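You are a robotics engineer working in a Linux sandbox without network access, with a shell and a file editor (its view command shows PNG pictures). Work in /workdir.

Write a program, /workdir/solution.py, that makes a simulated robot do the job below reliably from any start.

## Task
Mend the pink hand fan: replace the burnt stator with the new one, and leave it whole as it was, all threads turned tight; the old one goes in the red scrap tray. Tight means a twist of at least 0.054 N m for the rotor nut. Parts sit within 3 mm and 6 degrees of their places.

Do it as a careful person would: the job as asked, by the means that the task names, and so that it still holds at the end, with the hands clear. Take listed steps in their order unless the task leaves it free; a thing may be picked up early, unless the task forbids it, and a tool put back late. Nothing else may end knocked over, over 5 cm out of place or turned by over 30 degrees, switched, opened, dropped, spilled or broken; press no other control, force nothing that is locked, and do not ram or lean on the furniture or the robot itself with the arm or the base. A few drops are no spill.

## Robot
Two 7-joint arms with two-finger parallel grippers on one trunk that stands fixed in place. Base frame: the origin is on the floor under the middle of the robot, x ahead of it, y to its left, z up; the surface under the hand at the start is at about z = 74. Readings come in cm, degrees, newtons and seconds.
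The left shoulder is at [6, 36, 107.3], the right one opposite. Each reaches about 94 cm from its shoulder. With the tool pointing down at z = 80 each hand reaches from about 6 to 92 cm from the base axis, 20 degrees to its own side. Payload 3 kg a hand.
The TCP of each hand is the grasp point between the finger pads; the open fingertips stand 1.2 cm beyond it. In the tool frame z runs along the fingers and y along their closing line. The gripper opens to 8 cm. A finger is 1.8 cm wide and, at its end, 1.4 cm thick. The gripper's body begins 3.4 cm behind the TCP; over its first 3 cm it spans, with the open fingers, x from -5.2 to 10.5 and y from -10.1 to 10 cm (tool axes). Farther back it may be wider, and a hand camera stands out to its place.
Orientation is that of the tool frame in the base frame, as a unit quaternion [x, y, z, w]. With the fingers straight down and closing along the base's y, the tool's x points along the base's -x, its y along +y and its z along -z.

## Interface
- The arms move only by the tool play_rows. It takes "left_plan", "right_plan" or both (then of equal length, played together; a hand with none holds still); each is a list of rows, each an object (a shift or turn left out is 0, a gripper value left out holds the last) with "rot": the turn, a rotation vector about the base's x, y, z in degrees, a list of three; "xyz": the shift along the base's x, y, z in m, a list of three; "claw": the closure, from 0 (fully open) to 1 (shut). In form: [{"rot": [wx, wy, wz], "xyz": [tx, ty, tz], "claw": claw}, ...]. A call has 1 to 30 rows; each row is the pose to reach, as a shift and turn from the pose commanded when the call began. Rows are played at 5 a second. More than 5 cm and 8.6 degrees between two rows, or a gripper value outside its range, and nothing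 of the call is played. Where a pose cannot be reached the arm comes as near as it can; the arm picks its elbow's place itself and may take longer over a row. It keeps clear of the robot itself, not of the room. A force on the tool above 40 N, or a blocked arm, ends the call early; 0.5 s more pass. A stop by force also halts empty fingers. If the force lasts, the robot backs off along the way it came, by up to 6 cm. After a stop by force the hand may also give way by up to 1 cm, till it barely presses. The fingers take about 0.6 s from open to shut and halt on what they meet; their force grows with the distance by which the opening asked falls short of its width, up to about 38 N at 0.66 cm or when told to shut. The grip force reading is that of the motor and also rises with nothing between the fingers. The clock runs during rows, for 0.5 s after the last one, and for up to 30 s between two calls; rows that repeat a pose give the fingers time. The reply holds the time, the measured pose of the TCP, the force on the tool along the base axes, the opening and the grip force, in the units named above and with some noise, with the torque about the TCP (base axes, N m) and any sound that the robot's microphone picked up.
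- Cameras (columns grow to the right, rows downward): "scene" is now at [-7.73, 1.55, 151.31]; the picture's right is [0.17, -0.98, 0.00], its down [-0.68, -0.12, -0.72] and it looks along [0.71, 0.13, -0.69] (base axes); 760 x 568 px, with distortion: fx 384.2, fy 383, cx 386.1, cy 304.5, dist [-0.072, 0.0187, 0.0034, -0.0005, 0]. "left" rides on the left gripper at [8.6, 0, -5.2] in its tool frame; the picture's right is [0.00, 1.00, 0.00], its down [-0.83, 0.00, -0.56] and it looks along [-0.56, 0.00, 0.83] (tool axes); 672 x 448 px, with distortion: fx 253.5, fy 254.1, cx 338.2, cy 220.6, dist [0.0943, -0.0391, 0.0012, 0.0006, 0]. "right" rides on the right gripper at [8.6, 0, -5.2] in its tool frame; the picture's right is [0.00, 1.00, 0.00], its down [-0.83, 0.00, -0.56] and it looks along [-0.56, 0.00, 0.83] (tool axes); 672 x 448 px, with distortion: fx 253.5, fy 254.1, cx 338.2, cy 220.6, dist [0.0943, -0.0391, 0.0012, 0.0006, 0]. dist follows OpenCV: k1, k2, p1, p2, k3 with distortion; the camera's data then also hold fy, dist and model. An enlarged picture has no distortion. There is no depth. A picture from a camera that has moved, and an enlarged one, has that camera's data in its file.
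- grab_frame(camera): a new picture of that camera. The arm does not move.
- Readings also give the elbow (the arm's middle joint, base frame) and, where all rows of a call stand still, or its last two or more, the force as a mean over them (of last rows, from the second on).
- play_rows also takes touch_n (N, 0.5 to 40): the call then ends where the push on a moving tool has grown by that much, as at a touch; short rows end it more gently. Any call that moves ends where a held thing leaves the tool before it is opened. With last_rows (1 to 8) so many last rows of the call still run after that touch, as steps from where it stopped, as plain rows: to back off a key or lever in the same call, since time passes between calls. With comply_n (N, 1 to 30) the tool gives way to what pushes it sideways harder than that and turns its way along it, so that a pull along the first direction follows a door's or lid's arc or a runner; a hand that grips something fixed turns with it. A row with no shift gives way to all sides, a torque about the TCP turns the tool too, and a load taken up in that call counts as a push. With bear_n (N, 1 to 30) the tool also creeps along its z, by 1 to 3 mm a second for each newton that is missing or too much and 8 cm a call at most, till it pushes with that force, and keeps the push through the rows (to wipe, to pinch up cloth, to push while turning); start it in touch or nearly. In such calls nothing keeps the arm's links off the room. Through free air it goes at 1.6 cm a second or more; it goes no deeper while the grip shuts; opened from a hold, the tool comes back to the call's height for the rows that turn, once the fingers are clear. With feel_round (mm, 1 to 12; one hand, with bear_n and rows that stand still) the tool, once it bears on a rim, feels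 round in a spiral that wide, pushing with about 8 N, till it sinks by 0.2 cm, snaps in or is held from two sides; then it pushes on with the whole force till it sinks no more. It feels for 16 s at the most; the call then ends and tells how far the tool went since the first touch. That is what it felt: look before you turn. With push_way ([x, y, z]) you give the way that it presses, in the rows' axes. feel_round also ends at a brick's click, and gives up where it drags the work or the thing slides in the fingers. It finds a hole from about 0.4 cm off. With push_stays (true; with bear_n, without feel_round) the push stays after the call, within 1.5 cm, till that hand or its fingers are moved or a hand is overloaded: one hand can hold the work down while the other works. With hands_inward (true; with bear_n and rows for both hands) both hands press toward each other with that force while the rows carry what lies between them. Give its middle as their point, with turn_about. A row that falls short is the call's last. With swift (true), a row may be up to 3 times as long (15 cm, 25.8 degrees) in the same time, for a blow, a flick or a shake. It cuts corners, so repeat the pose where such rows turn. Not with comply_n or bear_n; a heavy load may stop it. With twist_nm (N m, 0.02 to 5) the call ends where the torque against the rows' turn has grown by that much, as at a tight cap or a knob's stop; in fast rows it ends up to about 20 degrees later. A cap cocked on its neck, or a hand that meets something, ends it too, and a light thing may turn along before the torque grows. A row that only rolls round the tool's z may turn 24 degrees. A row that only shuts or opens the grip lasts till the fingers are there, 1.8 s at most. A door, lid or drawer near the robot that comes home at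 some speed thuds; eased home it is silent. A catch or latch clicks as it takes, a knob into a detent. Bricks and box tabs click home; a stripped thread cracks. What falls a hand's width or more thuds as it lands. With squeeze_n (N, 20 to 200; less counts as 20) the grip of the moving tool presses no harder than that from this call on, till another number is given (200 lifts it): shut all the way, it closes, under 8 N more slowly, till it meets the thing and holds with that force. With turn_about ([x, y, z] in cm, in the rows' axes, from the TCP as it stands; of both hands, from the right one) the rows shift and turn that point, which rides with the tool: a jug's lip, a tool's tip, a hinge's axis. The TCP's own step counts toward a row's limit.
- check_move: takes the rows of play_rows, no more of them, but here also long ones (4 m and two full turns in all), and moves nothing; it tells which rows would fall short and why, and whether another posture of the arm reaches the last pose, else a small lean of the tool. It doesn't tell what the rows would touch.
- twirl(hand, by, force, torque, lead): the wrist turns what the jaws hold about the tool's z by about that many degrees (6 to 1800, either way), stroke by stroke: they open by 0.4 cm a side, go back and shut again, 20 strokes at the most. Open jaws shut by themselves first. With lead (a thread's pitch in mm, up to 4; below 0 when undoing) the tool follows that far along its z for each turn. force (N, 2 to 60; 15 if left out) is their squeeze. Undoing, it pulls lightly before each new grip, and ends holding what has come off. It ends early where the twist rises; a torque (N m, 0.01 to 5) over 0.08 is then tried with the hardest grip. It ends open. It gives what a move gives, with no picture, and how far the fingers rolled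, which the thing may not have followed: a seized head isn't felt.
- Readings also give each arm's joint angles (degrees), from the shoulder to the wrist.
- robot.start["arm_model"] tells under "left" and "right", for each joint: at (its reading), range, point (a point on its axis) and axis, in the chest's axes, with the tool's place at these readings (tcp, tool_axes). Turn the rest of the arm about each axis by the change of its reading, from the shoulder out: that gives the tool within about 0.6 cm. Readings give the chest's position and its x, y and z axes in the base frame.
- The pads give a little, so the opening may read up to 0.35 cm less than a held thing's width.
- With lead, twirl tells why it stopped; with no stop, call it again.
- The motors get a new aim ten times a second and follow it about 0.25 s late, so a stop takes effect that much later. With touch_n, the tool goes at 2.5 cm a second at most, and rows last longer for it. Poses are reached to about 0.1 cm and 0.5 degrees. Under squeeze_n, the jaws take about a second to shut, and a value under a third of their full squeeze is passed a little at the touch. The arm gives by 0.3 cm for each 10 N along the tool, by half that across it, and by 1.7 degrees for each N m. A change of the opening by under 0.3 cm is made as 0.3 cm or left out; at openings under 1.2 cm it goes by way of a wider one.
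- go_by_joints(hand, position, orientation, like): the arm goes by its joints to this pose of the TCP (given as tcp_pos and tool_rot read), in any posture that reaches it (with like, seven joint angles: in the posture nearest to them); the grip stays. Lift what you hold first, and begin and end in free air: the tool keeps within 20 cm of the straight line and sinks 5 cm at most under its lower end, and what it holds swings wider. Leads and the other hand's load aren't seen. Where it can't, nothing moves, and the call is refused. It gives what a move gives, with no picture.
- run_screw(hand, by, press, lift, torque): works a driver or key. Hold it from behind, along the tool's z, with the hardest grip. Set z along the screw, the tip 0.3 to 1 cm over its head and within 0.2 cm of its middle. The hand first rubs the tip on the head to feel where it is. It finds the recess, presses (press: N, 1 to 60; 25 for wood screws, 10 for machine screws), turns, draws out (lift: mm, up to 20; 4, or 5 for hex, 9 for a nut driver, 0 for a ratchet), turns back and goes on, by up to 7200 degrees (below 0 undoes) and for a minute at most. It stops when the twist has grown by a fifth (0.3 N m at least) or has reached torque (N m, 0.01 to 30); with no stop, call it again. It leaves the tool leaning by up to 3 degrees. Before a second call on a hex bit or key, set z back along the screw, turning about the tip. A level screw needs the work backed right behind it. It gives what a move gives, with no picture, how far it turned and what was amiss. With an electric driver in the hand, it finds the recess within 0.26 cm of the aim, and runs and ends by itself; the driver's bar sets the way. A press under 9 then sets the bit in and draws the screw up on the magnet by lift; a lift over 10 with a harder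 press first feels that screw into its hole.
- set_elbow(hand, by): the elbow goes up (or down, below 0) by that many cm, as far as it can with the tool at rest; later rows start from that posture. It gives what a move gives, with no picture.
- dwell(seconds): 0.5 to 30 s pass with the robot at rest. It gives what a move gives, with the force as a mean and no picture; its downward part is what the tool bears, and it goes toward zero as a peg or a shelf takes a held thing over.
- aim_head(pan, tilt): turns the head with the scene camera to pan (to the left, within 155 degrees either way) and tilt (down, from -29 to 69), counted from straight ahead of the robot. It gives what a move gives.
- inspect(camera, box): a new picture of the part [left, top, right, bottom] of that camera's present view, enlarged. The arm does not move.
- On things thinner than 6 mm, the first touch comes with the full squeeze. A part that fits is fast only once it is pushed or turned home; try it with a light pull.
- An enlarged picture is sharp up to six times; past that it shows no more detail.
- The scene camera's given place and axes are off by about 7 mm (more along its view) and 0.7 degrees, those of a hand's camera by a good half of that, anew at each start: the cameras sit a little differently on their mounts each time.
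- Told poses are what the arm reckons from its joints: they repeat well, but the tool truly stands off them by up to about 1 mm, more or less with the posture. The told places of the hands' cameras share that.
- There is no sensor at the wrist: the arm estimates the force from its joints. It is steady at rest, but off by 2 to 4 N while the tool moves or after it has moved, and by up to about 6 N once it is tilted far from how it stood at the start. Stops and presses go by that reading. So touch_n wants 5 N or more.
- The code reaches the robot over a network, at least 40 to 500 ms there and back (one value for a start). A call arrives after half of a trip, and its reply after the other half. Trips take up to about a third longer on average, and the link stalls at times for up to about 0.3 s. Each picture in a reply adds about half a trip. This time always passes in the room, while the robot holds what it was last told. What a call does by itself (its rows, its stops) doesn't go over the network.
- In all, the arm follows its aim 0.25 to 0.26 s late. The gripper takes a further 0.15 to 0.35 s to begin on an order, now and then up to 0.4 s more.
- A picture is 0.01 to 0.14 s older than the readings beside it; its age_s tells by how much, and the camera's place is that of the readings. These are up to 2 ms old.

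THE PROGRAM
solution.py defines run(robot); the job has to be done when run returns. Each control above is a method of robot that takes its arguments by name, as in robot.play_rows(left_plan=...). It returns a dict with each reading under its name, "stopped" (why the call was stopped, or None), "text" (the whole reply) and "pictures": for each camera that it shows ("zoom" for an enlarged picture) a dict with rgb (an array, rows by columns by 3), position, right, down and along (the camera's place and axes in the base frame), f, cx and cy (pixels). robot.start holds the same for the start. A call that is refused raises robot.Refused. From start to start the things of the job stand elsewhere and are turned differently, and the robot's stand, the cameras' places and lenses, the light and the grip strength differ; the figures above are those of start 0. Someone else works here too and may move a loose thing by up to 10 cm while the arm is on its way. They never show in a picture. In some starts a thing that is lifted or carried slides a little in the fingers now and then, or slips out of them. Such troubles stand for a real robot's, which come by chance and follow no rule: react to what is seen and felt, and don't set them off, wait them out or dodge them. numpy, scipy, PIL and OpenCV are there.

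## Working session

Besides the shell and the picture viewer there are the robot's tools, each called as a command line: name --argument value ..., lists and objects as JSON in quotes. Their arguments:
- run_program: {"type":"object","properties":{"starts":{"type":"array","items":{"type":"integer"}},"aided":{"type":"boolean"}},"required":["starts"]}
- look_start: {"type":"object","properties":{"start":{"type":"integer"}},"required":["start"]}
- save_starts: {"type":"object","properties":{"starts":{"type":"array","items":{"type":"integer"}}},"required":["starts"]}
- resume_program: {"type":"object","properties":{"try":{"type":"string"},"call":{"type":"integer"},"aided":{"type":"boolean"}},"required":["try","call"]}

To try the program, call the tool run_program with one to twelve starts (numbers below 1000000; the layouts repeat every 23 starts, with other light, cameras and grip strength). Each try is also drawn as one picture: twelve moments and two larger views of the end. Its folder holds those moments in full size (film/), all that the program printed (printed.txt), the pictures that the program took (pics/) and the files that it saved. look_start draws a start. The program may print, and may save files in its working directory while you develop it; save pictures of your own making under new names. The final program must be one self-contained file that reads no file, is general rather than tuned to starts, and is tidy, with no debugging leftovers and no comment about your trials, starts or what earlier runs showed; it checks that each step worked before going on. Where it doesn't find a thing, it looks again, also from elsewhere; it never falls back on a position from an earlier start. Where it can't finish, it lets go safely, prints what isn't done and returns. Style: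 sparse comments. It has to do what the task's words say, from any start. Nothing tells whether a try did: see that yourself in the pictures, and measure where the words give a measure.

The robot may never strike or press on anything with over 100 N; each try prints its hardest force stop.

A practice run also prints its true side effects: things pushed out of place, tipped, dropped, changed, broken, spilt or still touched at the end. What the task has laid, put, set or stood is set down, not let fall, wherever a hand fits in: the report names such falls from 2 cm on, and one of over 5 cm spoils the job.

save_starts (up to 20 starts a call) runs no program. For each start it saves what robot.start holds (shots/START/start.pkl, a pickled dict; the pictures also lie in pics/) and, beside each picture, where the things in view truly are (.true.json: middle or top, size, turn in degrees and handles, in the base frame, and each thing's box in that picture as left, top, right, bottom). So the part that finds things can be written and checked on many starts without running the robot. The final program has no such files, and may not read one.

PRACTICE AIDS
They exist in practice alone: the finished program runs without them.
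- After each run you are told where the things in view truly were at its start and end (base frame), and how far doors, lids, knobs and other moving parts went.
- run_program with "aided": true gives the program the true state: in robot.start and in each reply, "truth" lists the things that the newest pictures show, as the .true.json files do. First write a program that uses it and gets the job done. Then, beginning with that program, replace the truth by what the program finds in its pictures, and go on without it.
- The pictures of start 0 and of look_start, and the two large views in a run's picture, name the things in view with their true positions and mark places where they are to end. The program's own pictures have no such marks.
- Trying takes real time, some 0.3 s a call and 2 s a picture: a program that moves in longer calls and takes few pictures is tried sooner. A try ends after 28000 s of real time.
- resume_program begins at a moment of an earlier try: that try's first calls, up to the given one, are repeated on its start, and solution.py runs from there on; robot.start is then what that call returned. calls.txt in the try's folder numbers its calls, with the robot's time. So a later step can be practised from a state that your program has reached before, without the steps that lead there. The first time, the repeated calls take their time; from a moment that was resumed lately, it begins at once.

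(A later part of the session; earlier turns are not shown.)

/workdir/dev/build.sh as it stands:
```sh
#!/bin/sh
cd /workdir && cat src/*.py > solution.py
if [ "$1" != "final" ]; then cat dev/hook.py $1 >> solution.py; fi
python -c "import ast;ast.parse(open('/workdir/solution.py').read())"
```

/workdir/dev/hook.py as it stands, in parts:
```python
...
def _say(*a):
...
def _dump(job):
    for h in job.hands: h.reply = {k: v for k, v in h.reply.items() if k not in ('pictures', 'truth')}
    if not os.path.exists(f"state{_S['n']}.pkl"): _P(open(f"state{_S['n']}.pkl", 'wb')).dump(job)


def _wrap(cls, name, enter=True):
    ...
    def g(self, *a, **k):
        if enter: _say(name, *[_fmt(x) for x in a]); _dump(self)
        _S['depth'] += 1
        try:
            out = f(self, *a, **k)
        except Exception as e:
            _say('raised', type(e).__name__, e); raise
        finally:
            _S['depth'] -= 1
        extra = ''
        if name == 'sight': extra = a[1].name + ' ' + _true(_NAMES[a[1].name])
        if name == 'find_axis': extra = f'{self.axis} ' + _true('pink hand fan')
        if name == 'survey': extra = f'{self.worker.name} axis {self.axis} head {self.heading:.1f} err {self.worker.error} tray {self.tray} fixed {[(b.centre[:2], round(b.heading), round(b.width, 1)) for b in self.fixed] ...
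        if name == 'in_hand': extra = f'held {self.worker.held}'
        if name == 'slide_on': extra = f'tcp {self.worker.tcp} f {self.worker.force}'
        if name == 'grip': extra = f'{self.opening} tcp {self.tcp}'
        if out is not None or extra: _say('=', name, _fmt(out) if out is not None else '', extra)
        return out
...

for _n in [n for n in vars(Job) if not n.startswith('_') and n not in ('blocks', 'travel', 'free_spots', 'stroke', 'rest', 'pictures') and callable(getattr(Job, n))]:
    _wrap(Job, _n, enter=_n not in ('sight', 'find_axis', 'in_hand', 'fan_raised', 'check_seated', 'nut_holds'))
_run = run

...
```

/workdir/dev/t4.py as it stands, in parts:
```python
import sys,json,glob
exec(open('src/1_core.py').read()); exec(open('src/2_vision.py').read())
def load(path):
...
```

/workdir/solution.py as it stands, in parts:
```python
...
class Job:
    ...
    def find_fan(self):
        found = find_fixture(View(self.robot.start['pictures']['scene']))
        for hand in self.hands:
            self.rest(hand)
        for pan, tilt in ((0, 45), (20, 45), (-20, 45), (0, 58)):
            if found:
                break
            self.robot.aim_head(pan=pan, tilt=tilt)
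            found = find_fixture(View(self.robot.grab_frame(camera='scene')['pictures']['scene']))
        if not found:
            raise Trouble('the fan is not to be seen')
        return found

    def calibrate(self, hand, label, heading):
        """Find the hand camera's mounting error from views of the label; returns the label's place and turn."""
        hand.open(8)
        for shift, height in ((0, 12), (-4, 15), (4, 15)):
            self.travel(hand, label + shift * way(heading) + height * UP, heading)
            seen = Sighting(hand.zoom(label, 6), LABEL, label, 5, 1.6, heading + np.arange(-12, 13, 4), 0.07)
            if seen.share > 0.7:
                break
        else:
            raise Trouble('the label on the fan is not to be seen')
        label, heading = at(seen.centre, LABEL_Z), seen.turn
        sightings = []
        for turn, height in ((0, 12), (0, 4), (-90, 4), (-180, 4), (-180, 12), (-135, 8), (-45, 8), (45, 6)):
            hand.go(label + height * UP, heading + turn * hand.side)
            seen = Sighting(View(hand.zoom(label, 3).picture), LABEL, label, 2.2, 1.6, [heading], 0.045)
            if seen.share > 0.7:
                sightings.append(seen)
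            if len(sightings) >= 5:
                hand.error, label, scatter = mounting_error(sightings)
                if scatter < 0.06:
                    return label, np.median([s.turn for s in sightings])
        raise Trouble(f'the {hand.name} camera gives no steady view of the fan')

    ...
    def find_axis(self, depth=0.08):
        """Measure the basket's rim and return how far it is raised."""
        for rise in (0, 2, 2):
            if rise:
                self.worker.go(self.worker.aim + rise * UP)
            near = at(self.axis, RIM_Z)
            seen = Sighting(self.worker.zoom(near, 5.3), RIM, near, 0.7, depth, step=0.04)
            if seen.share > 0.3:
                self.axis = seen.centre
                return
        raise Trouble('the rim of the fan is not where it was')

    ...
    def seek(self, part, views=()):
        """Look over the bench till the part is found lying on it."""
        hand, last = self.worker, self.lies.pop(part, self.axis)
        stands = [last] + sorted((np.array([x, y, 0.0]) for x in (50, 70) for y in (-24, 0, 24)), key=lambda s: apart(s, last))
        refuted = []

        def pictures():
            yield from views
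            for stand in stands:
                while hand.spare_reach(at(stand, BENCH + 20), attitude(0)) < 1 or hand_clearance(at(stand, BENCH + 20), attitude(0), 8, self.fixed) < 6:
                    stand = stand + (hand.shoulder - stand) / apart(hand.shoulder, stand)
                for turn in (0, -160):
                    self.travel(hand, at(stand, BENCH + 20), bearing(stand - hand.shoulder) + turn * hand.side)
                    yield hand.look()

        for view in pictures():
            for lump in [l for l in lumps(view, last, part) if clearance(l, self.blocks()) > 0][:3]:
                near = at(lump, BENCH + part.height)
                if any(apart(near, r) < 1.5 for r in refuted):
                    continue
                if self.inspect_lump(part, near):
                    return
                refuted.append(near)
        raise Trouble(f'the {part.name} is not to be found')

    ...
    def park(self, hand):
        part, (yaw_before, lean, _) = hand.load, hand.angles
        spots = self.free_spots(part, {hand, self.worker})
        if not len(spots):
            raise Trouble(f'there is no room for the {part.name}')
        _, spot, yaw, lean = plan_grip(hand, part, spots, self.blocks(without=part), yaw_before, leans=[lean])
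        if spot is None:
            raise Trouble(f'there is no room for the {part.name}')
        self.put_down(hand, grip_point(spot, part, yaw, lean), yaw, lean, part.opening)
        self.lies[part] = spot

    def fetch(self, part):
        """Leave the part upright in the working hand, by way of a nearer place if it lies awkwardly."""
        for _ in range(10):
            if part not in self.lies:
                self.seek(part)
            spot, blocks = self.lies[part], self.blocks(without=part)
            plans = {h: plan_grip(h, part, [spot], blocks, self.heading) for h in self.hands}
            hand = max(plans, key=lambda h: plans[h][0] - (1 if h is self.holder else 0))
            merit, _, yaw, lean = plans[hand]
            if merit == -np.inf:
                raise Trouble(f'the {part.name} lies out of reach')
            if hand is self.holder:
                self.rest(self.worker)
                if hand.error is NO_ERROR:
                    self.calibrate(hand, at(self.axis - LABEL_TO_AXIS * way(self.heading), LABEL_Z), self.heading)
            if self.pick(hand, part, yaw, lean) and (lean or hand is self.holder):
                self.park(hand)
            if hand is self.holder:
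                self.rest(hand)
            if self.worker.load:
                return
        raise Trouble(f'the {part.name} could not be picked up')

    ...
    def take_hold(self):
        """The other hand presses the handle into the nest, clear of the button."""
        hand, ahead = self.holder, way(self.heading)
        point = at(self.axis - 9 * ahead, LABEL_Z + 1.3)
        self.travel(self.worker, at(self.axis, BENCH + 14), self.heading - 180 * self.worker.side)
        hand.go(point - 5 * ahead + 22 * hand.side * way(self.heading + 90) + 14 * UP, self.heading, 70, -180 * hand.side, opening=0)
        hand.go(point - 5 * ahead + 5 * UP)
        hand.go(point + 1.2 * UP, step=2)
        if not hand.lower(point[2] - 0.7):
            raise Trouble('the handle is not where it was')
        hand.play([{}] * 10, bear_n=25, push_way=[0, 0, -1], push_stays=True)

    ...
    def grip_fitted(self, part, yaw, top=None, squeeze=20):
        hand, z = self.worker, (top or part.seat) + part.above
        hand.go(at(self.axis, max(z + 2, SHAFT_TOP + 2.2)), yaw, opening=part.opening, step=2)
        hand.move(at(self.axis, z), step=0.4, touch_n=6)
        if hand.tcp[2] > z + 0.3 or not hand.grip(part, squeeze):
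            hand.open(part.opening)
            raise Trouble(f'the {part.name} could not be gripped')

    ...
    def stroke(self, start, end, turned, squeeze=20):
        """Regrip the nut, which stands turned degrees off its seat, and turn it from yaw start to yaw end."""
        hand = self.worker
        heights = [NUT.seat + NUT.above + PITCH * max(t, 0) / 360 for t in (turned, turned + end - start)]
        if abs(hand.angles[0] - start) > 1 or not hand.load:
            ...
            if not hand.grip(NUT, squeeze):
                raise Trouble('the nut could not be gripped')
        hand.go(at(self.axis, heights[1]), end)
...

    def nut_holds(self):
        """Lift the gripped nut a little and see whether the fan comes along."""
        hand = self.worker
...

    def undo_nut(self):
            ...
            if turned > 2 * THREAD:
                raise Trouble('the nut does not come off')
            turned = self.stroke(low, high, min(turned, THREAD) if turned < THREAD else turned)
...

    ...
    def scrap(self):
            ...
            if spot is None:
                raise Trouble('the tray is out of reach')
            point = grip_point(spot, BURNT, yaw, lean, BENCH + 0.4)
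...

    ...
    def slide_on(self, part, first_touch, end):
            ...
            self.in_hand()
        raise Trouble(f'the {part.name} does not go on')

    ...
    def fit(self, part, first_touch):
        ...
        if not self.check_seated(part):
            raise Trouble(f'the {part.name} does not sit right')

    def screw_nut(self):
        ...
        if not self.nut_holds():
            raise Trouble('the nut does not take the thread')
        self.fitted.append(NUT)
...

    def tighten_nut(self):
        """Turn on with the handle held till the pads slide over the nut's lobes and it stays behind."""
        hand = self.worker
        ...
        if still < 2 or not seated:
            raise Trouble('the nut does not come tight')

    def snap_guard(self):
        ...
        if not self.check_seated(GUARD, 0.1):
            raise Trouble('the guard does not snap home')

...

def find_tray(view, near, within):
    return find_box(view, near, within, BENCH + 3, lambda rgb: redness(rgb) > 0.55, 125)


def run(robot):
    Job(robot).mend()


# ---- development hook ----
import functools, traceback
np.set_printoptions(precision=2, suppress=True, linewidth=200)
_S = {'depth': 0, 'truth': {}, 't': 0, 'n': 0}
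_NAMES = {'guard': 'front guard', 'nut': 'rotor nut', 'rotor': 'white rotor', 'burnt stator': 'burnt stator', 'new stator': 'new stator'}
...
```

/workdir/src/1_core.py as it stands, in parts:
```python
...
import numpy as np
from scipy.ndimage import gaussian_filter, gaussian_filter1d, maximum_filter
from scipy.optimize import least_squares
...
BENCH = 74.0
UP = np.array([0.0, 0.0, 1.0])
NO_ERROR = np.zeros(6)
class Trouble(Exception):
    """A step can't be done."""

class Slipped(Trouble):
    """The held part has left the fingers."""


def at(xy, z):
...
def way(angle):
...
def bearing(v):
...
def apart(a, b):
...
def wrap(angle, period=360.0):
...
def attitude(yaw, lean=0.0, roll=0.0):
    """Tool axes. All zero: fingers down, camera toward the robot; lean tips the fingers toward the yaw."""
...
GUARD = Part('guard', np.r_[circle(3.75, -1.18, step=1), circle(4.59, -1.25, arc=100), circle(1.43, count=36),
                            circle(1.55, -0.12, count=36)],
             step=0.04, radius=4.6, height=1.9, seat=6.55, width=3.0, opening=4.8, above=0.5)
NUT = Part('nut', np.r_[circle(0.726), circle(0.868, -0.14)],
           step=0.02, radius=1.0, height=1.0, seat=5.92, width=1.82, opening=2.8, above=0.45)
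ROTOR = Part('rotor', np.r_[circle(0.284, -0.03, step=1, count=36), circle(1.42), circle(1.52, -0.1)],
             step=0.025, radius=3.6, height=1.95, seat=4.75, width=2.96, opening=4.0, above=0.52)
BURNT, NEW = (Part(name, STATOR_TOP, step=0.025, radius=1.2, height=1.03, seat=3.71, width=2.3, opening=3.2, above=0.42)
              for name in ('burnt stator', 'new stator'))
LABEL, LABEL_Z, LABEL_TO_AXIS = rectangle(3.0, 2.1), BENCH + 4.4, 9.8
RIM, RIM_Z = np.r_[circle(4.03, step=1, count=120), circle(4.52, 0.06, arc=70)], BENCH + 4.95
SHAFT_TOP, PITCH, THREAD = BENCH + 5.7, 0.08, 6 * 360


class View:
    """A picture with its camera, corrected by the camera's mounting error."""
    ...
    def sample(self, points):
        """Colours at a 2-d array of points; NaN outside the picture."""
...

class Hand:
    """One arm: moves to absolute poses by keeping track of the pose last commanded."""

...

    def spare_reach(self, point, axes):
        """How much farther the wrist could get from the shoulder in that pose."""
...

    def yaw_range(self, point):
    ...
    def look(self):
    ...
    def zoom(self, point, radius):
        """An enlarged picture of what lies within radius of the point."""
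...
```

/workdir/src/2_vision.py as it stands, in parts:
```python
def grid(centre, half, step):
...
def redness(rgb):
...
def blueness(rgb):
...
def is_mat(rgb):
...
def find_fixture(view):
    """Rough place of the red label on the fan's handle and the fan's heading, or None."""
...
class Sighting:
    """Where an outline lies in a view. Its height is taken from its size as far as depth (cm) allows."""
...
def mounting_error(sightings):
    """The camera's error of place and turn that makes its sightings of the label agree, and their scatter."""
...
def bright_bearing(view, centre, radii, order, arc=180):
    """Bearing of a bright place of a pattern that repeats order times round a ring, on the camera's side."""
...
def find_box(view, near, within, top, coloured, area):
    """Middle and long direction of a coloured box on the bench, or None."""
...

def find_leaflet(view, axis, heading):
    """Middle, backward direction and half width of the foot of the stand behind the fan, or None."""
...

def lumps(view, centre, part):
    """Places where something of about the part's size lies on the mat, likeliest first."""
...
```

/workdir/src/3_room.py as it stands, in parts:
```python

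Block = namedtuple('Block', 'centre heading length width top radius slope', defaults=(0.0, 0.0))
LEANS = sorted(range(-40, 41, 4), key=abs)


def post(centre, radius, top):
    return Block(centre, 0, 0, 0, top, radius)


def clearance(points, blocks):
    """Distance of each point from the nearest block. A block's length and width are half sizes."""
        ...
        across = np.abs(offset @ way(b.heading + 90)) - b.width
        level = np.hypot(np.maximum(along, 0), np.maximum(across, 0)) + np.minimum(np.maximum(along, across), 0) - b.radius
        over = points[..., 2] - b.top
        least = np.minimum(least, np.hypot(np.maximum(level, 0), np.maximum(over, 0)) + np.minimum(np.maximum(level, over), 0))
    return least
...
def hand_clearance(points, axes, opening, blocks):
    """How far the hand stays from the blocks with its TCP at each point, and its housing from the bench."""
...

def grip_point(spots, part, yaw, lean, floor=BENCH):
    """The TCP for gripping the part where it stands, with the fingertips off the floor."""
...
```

View /workdir/view/a.png

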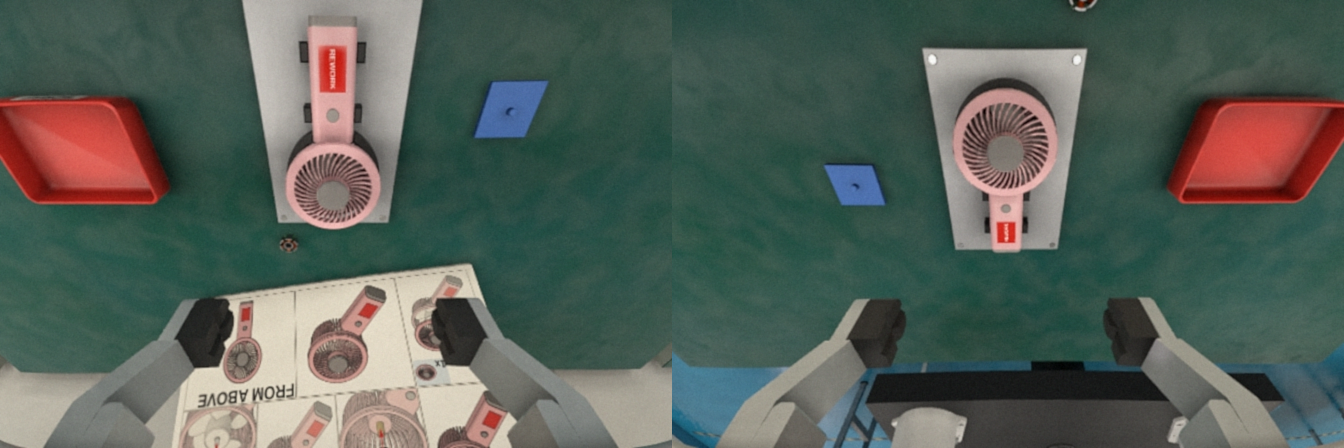

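```bash
cd /workdir && cp -r src dev/src_v1 && python - <<'EOF'
p='src/1_core.py'; s=open(p).read()
a=s.index("class Hand:"); b=s.index("    def spare_reach")
s=s[:a]+'''def path(poses, step):
    """Straight lines through poses (x, y, z, yaw, lean, roll), cut into rows; the first pose is left out."""
    pieces = []
    for start, end in zip(poses, poses[1:]):
        shift, turn = np.linalg.norm((end - start)[:3]), np.abs(end - start)[3:].sum()
        rolling = turn > 100 and shift < 0.3 and not (start[4] or end[4])
        count = max(1, int(np.ceil(max(shift / step, turn / (20 if rolling else 7.5)) - 1e-6)))
        pieces.append(np.linspace(start, end, count + 1)[1:])
    return np.concatenate(pieces)


class Hand:
    """One arm: moves to absolute poses by keeping track of the pose last commanded."""

    def __init__(self, robot, name):
        self.robot, self.name = robot, name
        self.side = 1 if name == 'left' else -1
        self.shoulder = np.array(robot.start['chest position']) + robot.start['arm_model'][name]['point'][0]
        self.read(robot.start)
        self.aim, self.aim_axes = self.tcp, self.axes
        self.angles = np.array([bearing(-self.axes[:, 0]), 0.0, 0.0])
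        self.lens = View(robot.start['pictures'][name])
        self.mount = (self.lens.origin - self.tcp) @ self.axes, self.axes.T @ self.lens.told
        self.error = NO_ERROR
        self.load, self.held = None, np.zeros(3)

    def read(self, reply):
        self.reply = reply
        self.tcp = np.array(reply[self.name + '_tcp_pos'], float)
        self.axes = Rotation.from_quat(reply[self.name + '_tool_rot']).as_matrix()
        self.opening = reply[self.name + '_gripper_width']
        self.force = np.array(reply[self.name + '_ft_force'], float)

    def heard(self, *sounds):
        lines = [line for line in self.reply['text'].splitlines() if 'heard' in line]
        return any(sound in line for line in lines for sound in sounds)

    def play(self, rows, **options):
        self.read(self.robot.play_rows(**{self.name + '_plan': rows}, **options))
        stopped = self.reply['stopped']
        if stopped or 'bear_n' in options:
            self.aim, self.aim_axes = self.tcp, self.axes
        if self.load and (self.opening < self.load.width - 0.45 or 'left the tool' in (stopped or '')):
            part, self.load = self.load, None
            self.aim, self.aim_axes = self.tcp, self.axes
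            raise Mishap(f'the {part.name} slipped out of the fingers', self.tcp)
        return stopped

    def follow(self, poses, opening=None, **options):
        """Play the poses; returns whether something stopped the hand on its way."""
        for batch in np.array_split(poses, -(-len(poses) // 30)):
            rows = [{'xyz': ((pose[:3] - self.aim) / 100).tolist(),
                     'rot': Rotation.from_matrix(attitude(*pose[3:]) @ self.aim_axes.T).as_rotvec(degrees=True).tolist(),
                     **({} if opening is None else {'claw': 1 - opening / 8})} for pose in batch]
            try:
                stopped = self.play(rows, **options)
            finally:
                self.angles = min([*batch[::-1, 3:], self.angles], key=lambda a: np.linalg.norm(attitude(*a) - self.axes))
            place = batch[-1, :3]
            if stopped or np.linalg.norm(self.tcp - place) > 0.6:
                self.aim, self.aim_axes = self.tcp, self.axes
                return True
            self.angles = batch[-1, 3:]
            self.aim, self.aim_axes = place + 0.3 * (self.tcp - place), attitude(*self.angles)
        return False

    def move(self, point=None, yaw=None, lean=None, roll=None, step=4.0, **options):
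        angles = [old if new is None else new for old, new in zip(self.angles, (yaw, lean, roll))]
        return self.follow(path([np.r_[self.aim, self.angles], np.r_[self.aim if point is None else point, angles]], step), **options)

    def held_up(self):
        return Trouble(f'the {self.name} hand was held up: {self.reply["stopped"] or "out of reach"}')

    def go(self, *pose, **options):
        if self.move(*pose, **options):
            raise self.held_up()

    def lower(self, z, step=0.15):
        """Sink till the hand touches something or the TCP is at z; returns whether it touched."""
        return self.move(at(self.aim, z), step=step, touch_n=5)

    def open(self, opening):
        self.load, self.held = None, np.zeros(3)
        self.play([{'claw': 1 - opening / 8}])

    def grip(self, part, squeeze=20):
        self.play([{'claw': 1.0}], squeeze_n=squeeze)
        if abs(self.opening - part.width) < 0.25:
            self.load, self.held = part, np.array([0, 0, part.above])
        return self.load is part

'''+s[b:]
s=s.replace('''class Slipped(Trouble):
    """The held part has left the fingers."""
''','''class Mishap(Trouble):
    """The part in work is not where it should be, and was last near the given place."""

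    def __init__(self, message, place):
        super().__init__(message)
        self.place = place
''')
s=s.replace("from scipy.ndimage import gaussian_filter, gaussian_filter1d, maximum_filter","from scipy.ndimage import gaussian_filter, gaussian_filter1d, maximum_filter")
open(p,'w').write(s)

p='src/3_room.py'; s=open(p).read()
s=s.replace('''Block = namedtuple('Block', 'centre heading length width top radius slope', defaults=(0.0, 0.0))
LEANS = sorted(range(-40, 41, 4), key=abs)


def post(centre, radius, top):
    return Block(centre, 0, 0, 0, top, radius)
''','''Block = namedtuple('Block', 'centre heading length width top radius bore slope', defaults=(0.0, 0.0, 0.0))
LEANS = sorted(range(-40, 41, 2), key=abs)


def post(centre, radius, top, bore=0.0):
    return Block(centre, 0, 0, 0, top, radius, bore)
''')
s=s.replace('''np.minimum(np.maximum(along, across), 0) - b.radius
''','''np.minimum(np.maximum(along, across), 0)
        level = np.maximum(level - b.radius, b.bore - level) if b.bore else level - b.radius
''')
a=s.index("def grip_point")
s=s[:a]+'''def lowest_clear(hand, poses, blocks):
    """For each pose the least height at which the hand and its load pass over the blocks."""
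    part = hand.load
    under = -(part.above + part.height if part else 1.2) * UP
    load = under + np.r_[np.zeros((1, 3)), (part.radius if part else 0) * way(np.arange(0, 360, 20))]
    ladder = BENCH + 3.2 - under[2] + np.arange(0, 16, 0.4)
    heights = []
    for pose in poses:
        points = at(pose, 0) + ladder[:, None] * UP
        room = np.minimum(hand_clearance(points, attitude(*pose[3:]), hand.opening, blocks),
                          clearance(points[:, None] + load, blocks).min(-1))
        heights.append(ladder[np.minimum(room, 0.9).argmax()])
    return maximum_filter(heights, 3)


def grip_point(spots, part, yaw, lean):
    """The TCP for gripping the part with its top at the spot, the fingertips clear of what it stands on."""
    axes = attitude(yaw, lean)
    rise = max(part.above, 0.2 - 1.2 * axes[2, 2] + 0.9 * abs(axes[2, 0]) - part.height)
    return spots - 0.9 * axes[:, 2] * [1, 1, 0] + rise * UP


def plan_grip(hand, part, spots, blocks, yaw_wish, leans=LEANS):
    """The best pose for holding the part at one of the spots (the first ones preferred): merit, spot, yaw, lean."""
    spots, best = np.array(spots), (-np.inf, None, 0, 0)
    low, high = hand.yaw_range(spots[0])
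    yaws = [y for y in yaw_wish + np.arange(-360, 360, 5 if len(spots) == 1 else 15) if low - 5 <= y <= high + 5]
    for lean in leans:
        for yaw in sorted(yaws, key=lambda y: abs(y - yaw_wish)):
            axes, points = attitude(yaw, lean), grip_point(spots, part, yaw, lean)
            reach = hand.spare_reach(points, axes)
            cost = (0.5 * bool(lean) + abs(lean) / 30 + abs(yaw - yaw_wish) / 600 + np.arange(len(spots)) / 80
                    + np.maximum(0.5 - reach, 0))
            within = (reach > 0.05) & (-cost > best[0])
            if not within.any():
                continue
            room = hand_clearance(points[within], axes, part.opening, blocks)
            merit = np.where(room > -0.3, 2 * np.minimum(room - 1.3, 0) - cost[within], -np.inf)
            if merit.max() > best[0]:
                best = (merit.max(), spots[within][merit.argmax()], yaw, lean)
    return best
'''
open(p,'w').write(s)
EOF
cat > src/4_job.py <<'EOF'

CROSSING_Z = BENCH + 10


class Bench:
    """What stands where, and how the hands get about, find loose parts, take them and set them down."""

    def __init__(self, robot):
        self.robot = robot
        self.hands = [Hand(robot, 'left'), Hand(robot, 'right')]
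        self.worker, self.holder = self.hands
        self.axis = self.heading = self.tray = None
        self.fixed, self.overviews = [], []
        self.fitted = [BURNT, ROTOR, NUT, GUARD]
        self.lies, self.twist = {}, {}

    def fixture(self):
        back = -way(self.heading)
        return [post(self.axis, 4.65, RIM_Z + 0.1, bore=4.0), post(self.axis, 5.4, BENCH + 2.8, bore=4.0),
                post(self.axis, 4.6, BASKET_Z), post(self.axis, 0.3, SHAFT_TOP),
                Block(self.axis + 8.7 * back, self.heading, 4.4, 2.6, LABEL_Z + 0.1),
                Block(self.axis + 4.2 * back, self.heading, 11.4, 7.1, BENCH + 0.85)]

    def blocks(self, without=None):
        if self.axis is None:
            return []
        blocks = self.fixed + self.fixture()
        if self.tray:
            middle, long = self.tray
            for b, out, half in zip((0, 90, 180, 270), (6.2, 4.7) * 2, (5, 6.5) * 2):
                blocks.append(Block(middle + out * way(long + b), long + b, 0.35, half, BENCH + 3))
        for part, top in {**{p: at(self.axis, p.seat) for p in self.fitted}, **self.lies}.items():
            if part is not without:
                blocks += [post(top, part.width / 2, top[2]), post(top, part.radius, top[2] - 0.75)]
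        return blocks

    def travel(self, hand, point, yaw, lean=0.0):
        """Rise, cross over clear of everything, and come down to the point. A load is kept low."""
        top = max(CROSSING_Z, point[2], min(hand.aim[2], CROSSING_Z + 4))
        here, there = np.r_[at(hand.aim, max(top, hand.aim[2])), hand.angles], np.r_[at(point, top), yaw, lean, 0]
        detours = [[], [np.r_[there[:3], here[3:]]], [np.r_[here[:3], there[3:]]]]
        if self.axis is not None:
            inward = at(self.axis - 12 * way(self.heading), top + 2)
            detours.append([np.r_[inward, here[3:]], np.r_[inward, there[3:]]])
        blocks = self.blocks()

        def room(poses):
            return min(min(hand_clearance(p[:3], attitude(*p[3:]), hand.opening, self.fixed), 1.5)
                       + 5 * min(hand.spare_reach(p[:3], attitude(*p[3:])) - 0.1, 0) for p in poses)

        poses = max((path([here, here, *detour, there], 2 if hand.load else 3.5) for detour in detours), key=room)
        poses[:, 2] = np.maximum(lowest_clear(hand, poses, blocks), 0 if hand.load else poses[:, 2])
        if hand.follow(path([np.r_[hand.aim, hand.angles], poses[0], *poses, poses[-1], np.r_[point, there[3:]]], 3.6)):
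            raise hand.held_up()

    def rest(self, hand):
        place = np.array([42, 44 * hand.side, BENCH + 26])
        if np.linalg.norm(hand.aim - place) > 1:
            self.travel(hand, place, 0)

    def use(self, hand):
        """Get the other hand out of the way and this one's camera ready."""
        self.rest(self.holder if hand is self.worker else self.worker)
        if hand.error is NO_ERROR:
            self.calibrate(hand, at(self.axis - LABEL_TO_AXIS * way(self.heading), LABEL_Z), self.heading)

    def find_fan(self):
        found = find_fixture(View(self.robot.start['pictures']['scene']))
        for hand in self.hands:
            self.rest(hand)
        for pan, tilt in ((0, 45), (20, 45), (-20, 45), (0, 58)):
            if found:
                break
            self.robot.aim_head(pan=pan, tilt=tilt)
            found = find_fixture(View(self.robot.grab_frame(camera='scene')['pictures']['scene']))
        if not found:
            raise Trouble('the fan is not to be seen')
        return found

    def calibrate(self, hand, label, heading):
        """Find the hand camera's mounting error from views of the label; returns the label's place and turn."""
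        hand.open(8)
        for shift, height in ((0, 12), (-4, 15), (4, 15)):
            self.travel(hand, label + shift * way(heading) + height * UP, heading)
            seen = Sighting(hand.zoom(label, 6), LABEL, label, 5, 1.6, heading + np.arange(-12, 13, 4), 0.07)
            if seen.share > 0.7:
                break
        else:
            raise Trouble('the label on the fan is not to be seen')
        label, heading = at(seen.centre, LABEL_Z), seen.turn
        sightings = []
        for turn, height in ((0, 12), (0, 4), (-90, 4), (-180, 4), (-180, 12), (-135, 8), (-45, 8), (45, 6)):
            hand.go(label + height * UP, heading + turn * hand.side)
            seen = Sighting(View(hand.zoom(label, 3).picture), LABEL, label, 2.2, 1.6, [heading], 0.045)
            if seen.share > 0.7:
                sightings.append(seen)
            if len(sightings) >= 5:
                hand.error, label, scatter = mounting_error(sightings)
                if scatter < 0.06:
                    return label, np.median([s.turn for s in sightings])
        raise Trouble(f'the {hand.name} camera gives no steady view of the fan')

    def survey(self):
        label, heading = self.find_fan()
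        self.worker, self.holder = sorted(self.hands, key=lambda h: apart(h.shoulder, label))
        hand = self.worker
        label, self.heading = self.calibrate(hand, label, heading)
        self.axis = label + LABEL_TO_AXIS * way(self.heading)
        for back, turn in ((1, -180), (3, 0)):
            hand.go(at(self.axis - back * way(self.heading), BENCH + 22), self.heading + turn * hand.side)
            self.overviews.append(hand.look())
        leaflet = find_leaflet(self.overviews[1], self.axis, self.heading)
        if leaflet:
            foot, back, half = leaflet
            self.fixed.append(Block(foot + 9.7 * way(back), back, 10, max(44 - half, half), BENCH + 27, slope=0.35))
        peg = find_box(self.overviews[1], self.axis, 30, BENCH + 0.4, lambda rgb: blueness(rgb) > 0.3, 25)
        if peg:
            self.fixed += [Block(*peg, 2.6, 2.6, BENCH + 0.5), post(peg[0], 0.5, BENCH + 1.2)]
        self.seek_tray(self.axis, self.overviews[::-1])
        self.seek(NEW, self.axis, self.overviews)

    def sight(self, hand, part, near, within, depth=0.02, step=None):
        size = np.abs(part.outline[:, 0]).max()
        view = hand.zoom(near + part.outline[:, 2].min() * UP, size + within + depth / 2 + 0.3)
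        return Sighting(view, part.outline, near, within, depth, step=step or part.step)

    def hover(self, hand, point, height, turn=0):
        """Take the hand above the point, or as near to that as it comes with ease."""
        stand, toward = at(point, BENCH + height), bearing(point - hand.shoulder)
        yaw = toward + turn * hand.side
        for _ in range(60):
            if hand.spare_reach(stand, attitude(yaw)) > 1 and hand_clearance(stand, attitude(yaw), 8, self.fixed) > 3:
                break
            stand = stand - way(toward)
        self.travel(hand, stand, yaw)

    def looks_around(self, hand, near, views=()):
        """The given views, then new ones from above the place and from all over the bench."""
        yield from views
        stands = [np.array([x, y, 0.0]) for x in (50, 70) for y in (-24, 0, 24)]
        for stand in [near] + sorted(stands, key=lambda s: apart(s, near)):
            for turn in (0, -160):
                self.hover(hand, stand, 20, turn)
                yield hand.look()

    def seek_tray(self, near, views=()):
        for view in self.looks_around(self.worker, near, views):
            self.tray = find_tray(view, near, 42)
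            if self.tray:
                return
        raise Trouble('the scrap tray is not to be found')

    def seek(self, part, near, views=()):
        """Look till the part is found, on the fixture if it was lost there, else on the mat."""
        hand, refuted = self.worker, []
        self.lies.pop(part, None)
        self.use(hand)
        hand.open(8)
        if not views and clearance(at(near, BENCH), self.fixture()) < 3:
            for turn in (0, -160, -80):
                if self.identify(part, at(near, BENCH + 3 + part.height), 5, 3, turn):
                    return
        for view in self.looks_around(hand, near, views):
            for lump in [l for l in lumps(view, near, part) if clearance(l, self.blocks()) > 0][:3]:
                if not any(apart(lump, other) < 1.5 for other in refuted):
                    if self.identify(part, at(lump, BENCH + part.height), 1.5):
                        return
                    refuted.append(lump)
        raise Trouble(f'the {part.name} is not to be found')

    def identify(self, part, near, within, depth=0.02, turn=0):
        """Look closely whether the part stands upright near that place, and note where."""
        hand = self.worker
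        self.hover(hand, near, 15, turn)
        seen = self.sight(hand, part, near, within, depth, step=max(1.3 * part.step, within / 100))
        if depth > 0.1 and seen.share > 0.3:
            seen = self.sight(hand, part, seen.centre, 0.5, 0.8)
        if seen.share > 0.45:
            self.lies[part] = seen.centre
        return part in self.lies

    def free_spots(self, part, hands):
        """Bare places on the mat for the part's top: beside the fan and well within reach of the hands first."""
        spots = grid(at(self.axis, BENCH), 36, 2).reshape(-1, 3)
        reach = np.min([hand.spare_reach(spots + 2 * UP, attitude(0)) for hand in hands], axis=0)
        aside = np.abs((spots - self.axis) @ way(self.heading + 90))
        good = (clearance(spots, self.blocks(without=part)) > part.radius + 3.5) & (apart(spots, self.tray[0]) > 9)
        disc = np.concatenate([r * way(np.arange(0, 360, 30)) for r in (0.5, part.radius / 2 + 1, part.radius + 2)])
        good &= np.any([is_mat(view.sample(spots[:, None] + disc)).all(1) for view in self.overviews], axis=0) & (reach > 2)
        cost = apart(spots, self.axis + 4 * self.worker.side * way(self.heading + 90)) + 2 * np.maximum(10 - reach, 0) + 20 * (aside < 12)
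        return spots[good][np.argsort(cost[good])][:60] + part.height * UP

    def put_down(self, hand, spot, yaw, lean):
        part = hand.load
        point = grip_point(spot, part, yaw, lean)
        self.travel(hand, point + 1.5 * UP, yaw, lean)
        if not hand.lower(point[2] - 0.8):
            raise Trouble(f'the {part.name} met nothing to stand on')
        hand.open(part.opening)
        self.twist[part] += yaw
        hand.go(hand.aim + 4 * UP, step=2)

    def park(self, hand, taker=None):
        """Set the held part on the mat where the taker can fetch it."""
        part, (yaw, lean, _) = hand.load, hand.angles
        spots = self.free_spots(part, [hand, taker or self.worker])
        if len(spots):
            _, spot, yaw, lean = plan_grip(hand, part, spots, self.blocks(), yaw, leans=[lean])
        if not len(spots) or spot is None:
            raise Trouble(f'there is no room for the {part.name}')
        self.put_down(hand, spot, yaw, lean)
        self.lies[part] = spot

    def fetch(self, hand, part):
        """Get the loose part upright into the hand, by way of a nearer place if it lies awkwardly."""
        for _ in range(10):
            blocks = self.blocks(without=part)
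            plans = {h: plan_grip(h, part, [self.lies[part]], blocks, self.heading) for h in self.hands}
            taker = max(plans, key=lambda h: plans[h][0] + (h is hand))
            merit, _, yaw, lean = plans[taker]
            if merit == -np.inf:
                raise Trouble(f'the {part.name} lies out of reach')
            self.use(taker)
            if self.pick(taker, part, yaw, lean):
                if taker is hand and not lean:
                    return
                self.park(taker, hand)
        raise Trouble(f'the {part.name} could not be picked up')

    def pick(self, hand, part, yaw, lean):
        spot = self.lies[part]
        on_mat = spot[2] < BENCH + part.height + 0.25
        hand.open(part.opening + 2)
        self.travel(hand, at(grip_point(spot, part, yaw, lean), max(spot[2] + 5, BENCH + 7.5 * (not on_mat))), yaw, lean)
        seen = self.sight(hand, part, at(spot, BENCH + part.height) if on_mat else spot, 1.0, 0.02 if on_mat else 0.4)
        if seen.share < 0.35:
            self.seek(part, spot)
            return False
        self.lies[part] = seen.centre
        if apart(seen.centre, spot) > 0.6:
            return False
        if part is NEW:
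            self.twist[part] = bright_bearing(seen.view, seen.centre, [1.08, 1.13], 6) - self.heading - 30
        point = grip_point(seen.centre, part, yaw, lean)
        hand.go(at(point, hand.aim[2]), opening=part.opening)
        if not self.close_on(hand, part, point):
            return False
        del self.lies[part]
        self.lift(hand)
        return True

    def close_on(self, hand, part, point, squeeze=20):
        """Come down on the part with open fingers and grip it."""
        hand.move(point, step=0.4, touch_n=6)
        if hand.tcp[2] < point[2] + 0.3 and hand.grip(part, squeeze):
            return True
        hand.open(part.opening)
        hand.move(hand.aim + 3 * UP, step=1)
        return False

    def lift(self, hand):
        self.twist[hand.load] = self.twist.get(hand.load, 0) - hand.angles[0]
        hand.go(hand.aim + 2 * UP, step=0.4)

    def in_hand(self):
        """Measure where the held part sits between the fingers; returns the height of its top."""
        hand, part = self.worker, self.worker.load
        seen = self.sight(hand, part, hand.tcp + hand.axes @ hand.held, 0.5, depth=0.45)
        if seen.share > 0.25:
            hand.held = (seen.centre - hand.tcp) @ hand.axes
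        return (hand.tcp + hand.axes @ hand.held)[2]


class Repair(Bench):
    """The work on the fan."""

    def __init__(self, robot):
        super().__init__(robot)
        self.handle_held = False
        self.nut_out = 0

    def find_axis(self):
        """Measure the basket's rim from above."""
        hand, near = self.worker, at(self.axis, RIM_Z)
        self.use(hand)
        for height, turn in ((13, 0), (15, 0), (14, -160)):
            self.travel(hand, at(near, BENCH + height), self.heading + turn * hand.side)
            hand.open(6.5)
            if GUARD in self.fitted:
                seen = self.sight(hand, GUARD, at(near, GUARD.seat), 0.8)
            else:
                seen = Sighting(hand.zoom(near, 5.3), RIM, near, 0.7, 0.08, step=0.04)
            if seen.share > 0.3:
                self.axis = seen.centre
                return
        raise Trouble('the fan is not where it was')

    def take_hold(self):
        """The other hand presses the handle into the nest, behind the button."""
        hand, ahead = self.holder, way(self.heading)
        point = at(self.axis - 8.7 * ahead, LABEL_Z + 1.3)
        self.travel(self.worker, at(self.axis, BENCH + 14), self.heading - 180 * self.worker.side)
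        hand.go(point - 5 * ahead + 22 * hand.side * way(self.heading + 90) + 14 * UP, self.heading, 70, -180 * hand.side, opening=0)
        self.handle_held = True
        hand.go(point - 5 * ahead + 5 * UP)
        hand.go(point + 1.2 * UP, step=2)
        if not hand.lower(point[2] - 0.7):
            raise Trouble('the handle is not where it was')
        hand.play([{}] * 10, bear_n=27, push_way=[0, 0, -1], push_stays=True)

    def let_go(self):
        hand, ahead = self.holder, way(self.heading)
        hand.move(hand.aim + 2.5 * UP, step=0.7)
        hand.go(hand.aim - 5 * ahead + 3 * UP)
        hand.go(hand.aim + 22 * hand.side * way(self.heading + 90) + 9 * UP)
        self.handle_held = False
        self.rest(hand)

    def grip_fitted(self, part, yaw, top, squeeze=20):
        hand = self.worker
        hand.go(at(self.axis, max(top + 2.5, SHAFT_TOP + 2.2)), yaw, opening=part.opening, step=2)
        if not self.close_on(hand, part, at(self.axis, top + part.above), squeeze):
            raise Mishap(f'the {part.name} could not be gripped', self.axis)

    def release(self, part):
        """Open the fingers round a part on the fan and draw them out of the basket."""
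        self.worker.open(part.opening)
        self.worker.move(at(self.worker.aim, BENCH + 10), step=1.2)

    def seated(self, part):
        hand = self.worker
        hand.open(6.5)
        for rise in (0, 2):
            hand.go(at(self.axis, BENCH + 10 + rise))
            seen = self.sight(hand, part, at(self.axis, part.seat), 0.6, depth=0.6)
            if seen.share > 0.35 and abs(seen.centre[2] - part.seat) < 0.22:
                return True
        return False

    def insist(self, step, part):
        """Do a step with a part; after a mishap find the part again and start the step anew."""
        for _ in range(6):
            try:
                return step(part)
            except Mishap as mishap:
                print(f'{mishap}; looking for it')
                self.recover(part, mishap.place)
        raise Trouble(f'the {part.name} keeps going astray')

    def recover(self, part, place):
        for hand in self.hands:
            if hand.load:
                self.park(hand)
                return
            if hand.aim[2] < BENCH + 10:
                hand.move(at(hand.aim, BENCH + 10), step=1.2)
        if part in self.fitted:
            self.fitted.remove(part)
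        if part is BURNT and self.scrapped():
            return
        self.seek(part, place)
        top = self.lies[part]
        if part is NUT and apart(top, self.axis) < 0.4 and top[2] < NUT_START + 0.2:
            self.nut_out = np.clip((self.lies.pop(NUT)[2] - NUT.seat) / PITCH * 360 + 1080, 0, THREAD)
            self.fitted.append(NUT)

    def pop_guard(self):
        """Pull the guard slowly out of its catches, with the handle held, and leave it lying on the basket."""
        hand = self.worker
        self.find_axis()
        self.take_hold()
        for pull, step in ((0.9, 0.035), (1.1, 0.035), (1.2, 0.07), (1.2, 0.1)):
            try:
                self.grip_fitted(GUARD, hand.angles[0], GUARD.seat, squeeze=35)
                start = hand.aim
                hand.move(start + pull * UP, step=step)
                free = hand.heard('pop')
                hand.lower(start[2], step=0.1)
            except Mishap:
                free = hand.heard('pop')
            self.release(GUARD)
            if free:
                break
            self.let_go()
            self.find_axis()
            self.take_hold()
        self.let_go()
        if not free:
            raise Trouble('the guard does not come loose')

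    def stroke(self, start, end, squeeze=20):
        """Regrip the nut and turn it from the yaw start to the yaw end, following the thread."""
        hand = self.worker
        heights = NUT.seat + NUT.above + PITCH / 360 * np.clip([self.nut_out, self.nut_out + end - start], 0, THREAD)
        if abs(hand.angles[0] - start) > 1 or not hand.load:
            hand.open(NUT.opening)
            hand.go(at(self.axis, heights[0]), start)
            if not hand.grip(NUT, squeeze):
                raise Mishap('the nut could not be gripped', self.axis)
        hand.go(at(self.axis, heights[1]), end)
        self.nut_out += end - start

    def nut_holds(self):
        """Lift the gripped nut a little and see whether the fan comes along."""
        hand, near = self.worker, at(self.axis, RIM_Z + 0.2)
        hand.go(hand.aim + 0.6 * UP, step=0.2)
        holds = Sighting(hand.zoom(near, 5.3), RIM, near, 0.5, 0.5, step=0.04).centre[2] > RIM_Z + 0.2
        if holds:
            hand.go(hand.aim - 0.6 * UP, step=0.2)
        return holds

    def lift_off(self, part):
        """Get the part from the fan into the working hand."""
        hand = self.worker
        self.find_axis()
        if part is NUT:
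            low, high = hand.yaw_range(self.axis)
            self.grip_fitted(NUT, low, NUT.seat + PITCH / 360 * min(self.nut_out, THREAD))
            while self.nut_out < THREAD + 60 or self.nut_holds():
                if self.nut_out > 2 * THREAD:
                    raise Trouble('the nut does not come off')
                self.stroke(low, high)
        else:
            self.grip_fitted(part, self.heading, part.seat + 0.1 * (part is GUARD))
        self.fitted.remove(part)
        self.lift(hand)

    def lay_aside(self, part):
        if part in self.fitted:
            self.lift_off(part)
        elif clearance(at(self.lies[part], BENCH), self.fixture()) < part.radius:
            self.fetch(self.worker, part)
        if self.worker.load:
            self.park(self.worker)

    def plan_scrap(self, hand):
        middle, long = self.tray
        spots = np.array([at(middle, BENCH + 0.4 + BURNT.height) + a * way(long) + b * way(long + 90)
                          for a in np.arange(-4, 4.1) for b in np.arange(-2.5, 2.6, 0.5)])
        return plan_grip(hand, BURNT, spots[np.argsort(apart(spots, middle))], self.blocks(), self.heading, LEANS[::2] + LEANS[3::4])

    def scrapped(self):
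        """Whether something dark lies in the tray."""
        hand = max(self.hands, key=lambda h: (h.error is not NO_ERROR, -apart(h.shoulder, self.tray[0])))
        self.use(hand)
        hand.open(8)
        self.hover(hand, self.tray[0] + 5 * way(bearing(self.tray[0] - hand.shoulder)), 16)
        view = hand.look()
        self.tray = find_tray(view, self.tray[0], 24) or self.tray
        return dark_area(view, *self.tray) > 1.5

    def scrap(self, part):
        if part not in self.fitted and part not in self.lies:
            return
        hand = self.worker if self.plan_scrap(self.worker)[0] > -3 else max(self.hands, key=lambda h: self.plan_scrap(h)[0])
        if part in self.fitted:
            self.lift_off(part)
            if hand is not self.worker:
                self.park(self.worker, hand)
        if not hand.load:
            self.fetch(hand, part)
        for _ in range(3):
            middle = self.tray[0]
            _, spot, yaw, lean = self.plan_scrap(hand)
            if spot is None:
                raise Mishap('the tray is out of reach', hand.tcp)
            self.travel(hand, at(grip_point(spot, part, yaw, lean), BENCH + 12), yaw, lean)
            self.tray = find_tray(hand.look(), middle, 24) or self.tray
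            if apart(self.tray[0], middle) < 0.7:
                break
        self.put_down(hand, spot, yaw, lean)
        if not self.scrapped():
            raise Mishap('the burnt stator is not in the tray', spot)

    def bring(self, part, period=360):
        """Fetch the part and hold it just over the shaft, turned as it belongs."""
        hand = self.worker
        self.find_axis()
        self.fetch(hand, part)
        self.in_hand()
        low, high = hand.yaw_range(self.axis)
        yaws = np.arange(low + (-self.twist[part] - low) % period, high, period)
        yaw = high if part is NUT else min(yaws if len(yaws) else [self.heading], key=lambda y: abs(y - self.heading))
        above = at(self.axis, SHAFT_TOP + 0.7 + part.height) - attitude(yaw) @ hand.held
        self.travel(hand, above, yaw)
        hand.go(above - 0.25 * UP)

    def slide_on(self, part, end):
        """Lower the held part over the shaft till its top is at the height end, feeling round where it catches."""
        hand = self.worker
        hand.lower(end + hand.held[2] - 0.4, step=0.12)
        for _ in range(3):
            if self.in_hand() < end + 0.22:
                return
            hand.play([{}] * 5, bear_n=8, feel_round=3)
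        if self.in_hand() > end + 0.22 and not (part is NUT and self.nut_holds()):
            raise Mishap(f'the {part.name} does not go on', self.axis)

    def fit(self, part):
        self.bring(part, 60 if part is NEW else 360)
        self.slide_on(part, part.seat)
        self.twist[part] = 0
        self.release(part)
        self.fitted.append(part)
        if not self.seated(part):
            raise Mishap(f'the {part.name} does not sit right', self.axis)

    def screw_on(self, part):
        """Run the nut down till less than half a turn is left."""
        hand = self.worker
        low, high = hand.yaw_range(self.axis)
        if part in self.fitted:
            self.find_axis()
            self.grip_fitted(part, high, part.seat + PITCH / 360 * self.nut_out)
        else:
            self.bring(part)
            self.slide_on(part, NUT_START)
            self.nut_out = THREAD
            self.stroke(high, low)
            if not self.nut_holds():
                raise Mishap('the nut does not take the thread', self.axis)
            self.fitted.append(part)
        while self.nut_out > 170:
            self.stroke(high, max(low, high - self.nut_out + 150))
        self.release(part)

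    def tighten_nut(self):
        """Turn on with the handle held till the pads slide over the nut's lobes and it stays behind."""
        hand = self.worker
        self.find_axis()
        self.take_hold()
        middle = self.heading - 185 * hand.side
        hand.go(at(self.axis, NUT.seat + 2.5), middle + 30, opening=NUT.opening)
        hand.go(at(self.axis, NUT.seat + NUT.above), step=0.5)
        before, still = None, 0
        for _ in range(40):
            self.stroke(middle + 30, middle - 30, squeeze=25)
            hand.open(NUT.opening + 1)
            foot = at(self.axis, ROTOR.seat + 0.05)
            lobes = bright_bearing(hand.zoom(foot, 2), foot, [0.88, 0.92, 0.96, 1.0], 9, arc=60)
            still = still + 1 if before is not None and abs(wrap(lobes - before, 40)) < 6 else 0
            before = lobes
            if still == 2:
                break
        self.release(NUT)
        self.let_go()
        if still < 2 or not self.seated(NUT):
            raise Trouble('the nut does not come tight')

    def snap_on(self, part):
        """Lay the guard on the basket and push it down by its hub till it snaps."""
        hand = self.worker
        self.bring(part)
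        hand.lower(part.seat + hand.held[2] - 0.4, step=0.12)
        self.twist[part] = 0
        self.release(part)
        self.fitted.append(part)
        if not self.seated(part, 0.4):
            raise Mishap('the guard does not sit right', self.axis)
        hand.go(at(self.axis, part.seat + 2.2), opening=0, step=0.4)
        hand.lower(part.seat + 0.7)
        snapped = False
        for _ in range(30):
            stopped = hand.play([{'xyz': [*(1e-4 * hand.force[:2]), -0.0012]}] * 2)
            snapped = hand.heard('snap', 'click')
            if snapped or stopped or hand.force[2] > 35:
                break
        hand.play([{'xyz': [0, 0, rise / 100]} for rise in (0.5, 1, 2, 3, 4)])
        hand.aim = hand.tcp
        if not snapped:
            raise Mishap('the guard does not snap home', self.axis)
        if not self.seated(part):
            raise Trouble('the guard does not sit right')

    def stand_back(self):
        """Set down what is still held and take both hands away."""
        for hand in (self.holder, self.worker):
            try:
                if hand is self.holder and self.handle_held:
                    self.let_go()
                if hand.load in self.fitted:
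                    self.release(hand.load)
                elif hand.load:
                    self.park(hand)
                self.rest(hand)
            except (Trouble, self.robot.Refused) as trouble:
                print(f'While standing back: {trouble}.')


def run(robot):
    job = Repair(robot)
    steps = [('find the fan, the tray and the new stator', job.survey),
             ('loosen the guard', job.pop_guard),
             ('take off the guard', job.insist, job.lay_aside, GUARD),
             ('take off the nut', job.insist, job.lay_aside, NUT),
             ('take off the rotor', job.insist, job.lay_aside, ROTOR),
             ('scrap the burnt stator', job.insist, job.scrap, BURNT),
             ('fit the new stator', job.insist, job.fit, NEW),
             ('fit the rotor', job.insist, job.fit, ROTOR),
             ('screw on the nut', job.insist, job.screw_on, NUT),
             ('tighten the nut', job.tighten_nut),
             ('snap on the guard', job.insist, job.snap_on, GUARD)]
    for index, (_, step, *arguments) in enumerate(steps):
        try:
            step(*arguments)
        except (Trouble, robot.Refused) as trouble:
            print(f'Stopped: {trouble}. Not done: {"; ".join(s[0] for s in steps[index:])}.')
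            break
    else:
        print('The fan is mended.')
    job.stand_back()
EOF
python - <<'EOF'
p='/workdir/src/4_job.py'; s=open(p).read()
s=s.replace("    def seated(self, part):","    def seated(self, part, slack=0.22):").replace("abs(seen.centre[2] - part.seat) < 0.22:","abs(seen.centre[2] - part.seat) < slack:")
s=s.replace("LEANS[::2] + LEANS[3::4])","LEANS[::4] + LEANS[3::4])")
open(p,'w').write(s)
p='/workdir/src/1_core.py'; s=open(p).read()
s=s.replace("SHAFT_TOP, PITCH, THREAD = BENCH + 5.7, 0.08, 6 * 360\n","BASKET_Z, SHAFT_TOP, PITCH, THREAD = BENCH + 2.2, BENCH + 5.7, 0.08, 6 * 360\nNUT_START = NUT.seat + PITCH * THREAD / 360\n")
open(p,'w').write(s)
p='/workdir/src/2_vision.py'; s=open(p).read()
s=s.replace('''def find_leaflet(''','''def find_tray(view, near, within):
    return find_box(view, near, within, BENCH + 3, lambda rgb: redness(rgb) > 0.55, 125)


def dark_area(view, middle, long):
    """How much of the tray's floor is covered by something dark that is not red."""
    along, across = np.meshgrid(np.arange(-5.4, 5.5, 0.2), np.arange(-4, 4.1, 0.2))
    rgb = view.sample(at(middle, BENCH + 1.2) + along[..., None] * way(long) + across[..., None] * way(long + 90))
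    return ((rgb[..., 0] < 0.5 * np.nanmedian(rgb[..., 0])) & (redness(rgb) < 0.7)).sum() * 0.2 ** 2


def find_leaflet(''')
open(p,'w').write(s)
p='/workdir/dev/hook.py'; s=open(p).read()
a=s.index("for _n in [n for n in vars(Job)"); b=s.index("_run = run")
s=s[:a]+'''for _c in (Bench, Repair):
    for _n in [n for n in vars(_c) if not n.startswith('_') and n not in ('blocks', 'fixture', 'travel', 'free_spots', 'stroke', 'rest', 'looks_around', 'use', 'hover', 'release', 'lift', 'insist', 'put_down', 'close_on', 'grip_fitted') and callable(getattr(_c, n))]:
        _wrap(_c, _n, enter=_n not in ('sight', 'find_axis', 'in_hand', 'seated', 'nut_holds', 'plan_scrap', 'scrapped'))
'''+s[b:]
s=s.replace("            _say('raised', type(e).__name__, e); raise","            if not getattr(e, 'told', 0): _say('raised', type(e).__name__, e); e.told = 1\n            raise")
open(p,'w').write(s)
EOF
dev/build.sh && cat > dev/t14.py <<'EOF'
exec(open('dev/lib.py').read())
print(LEANS[::4] + LEANS[3::4])
EOF
python dev/t14.py
```

```text
[0, 4, 8, 12, 16, 20, 24, 28, 32, 36, 40, -4, -8, -12, -16, -20, -24, -28, -32, -36, -40]
```

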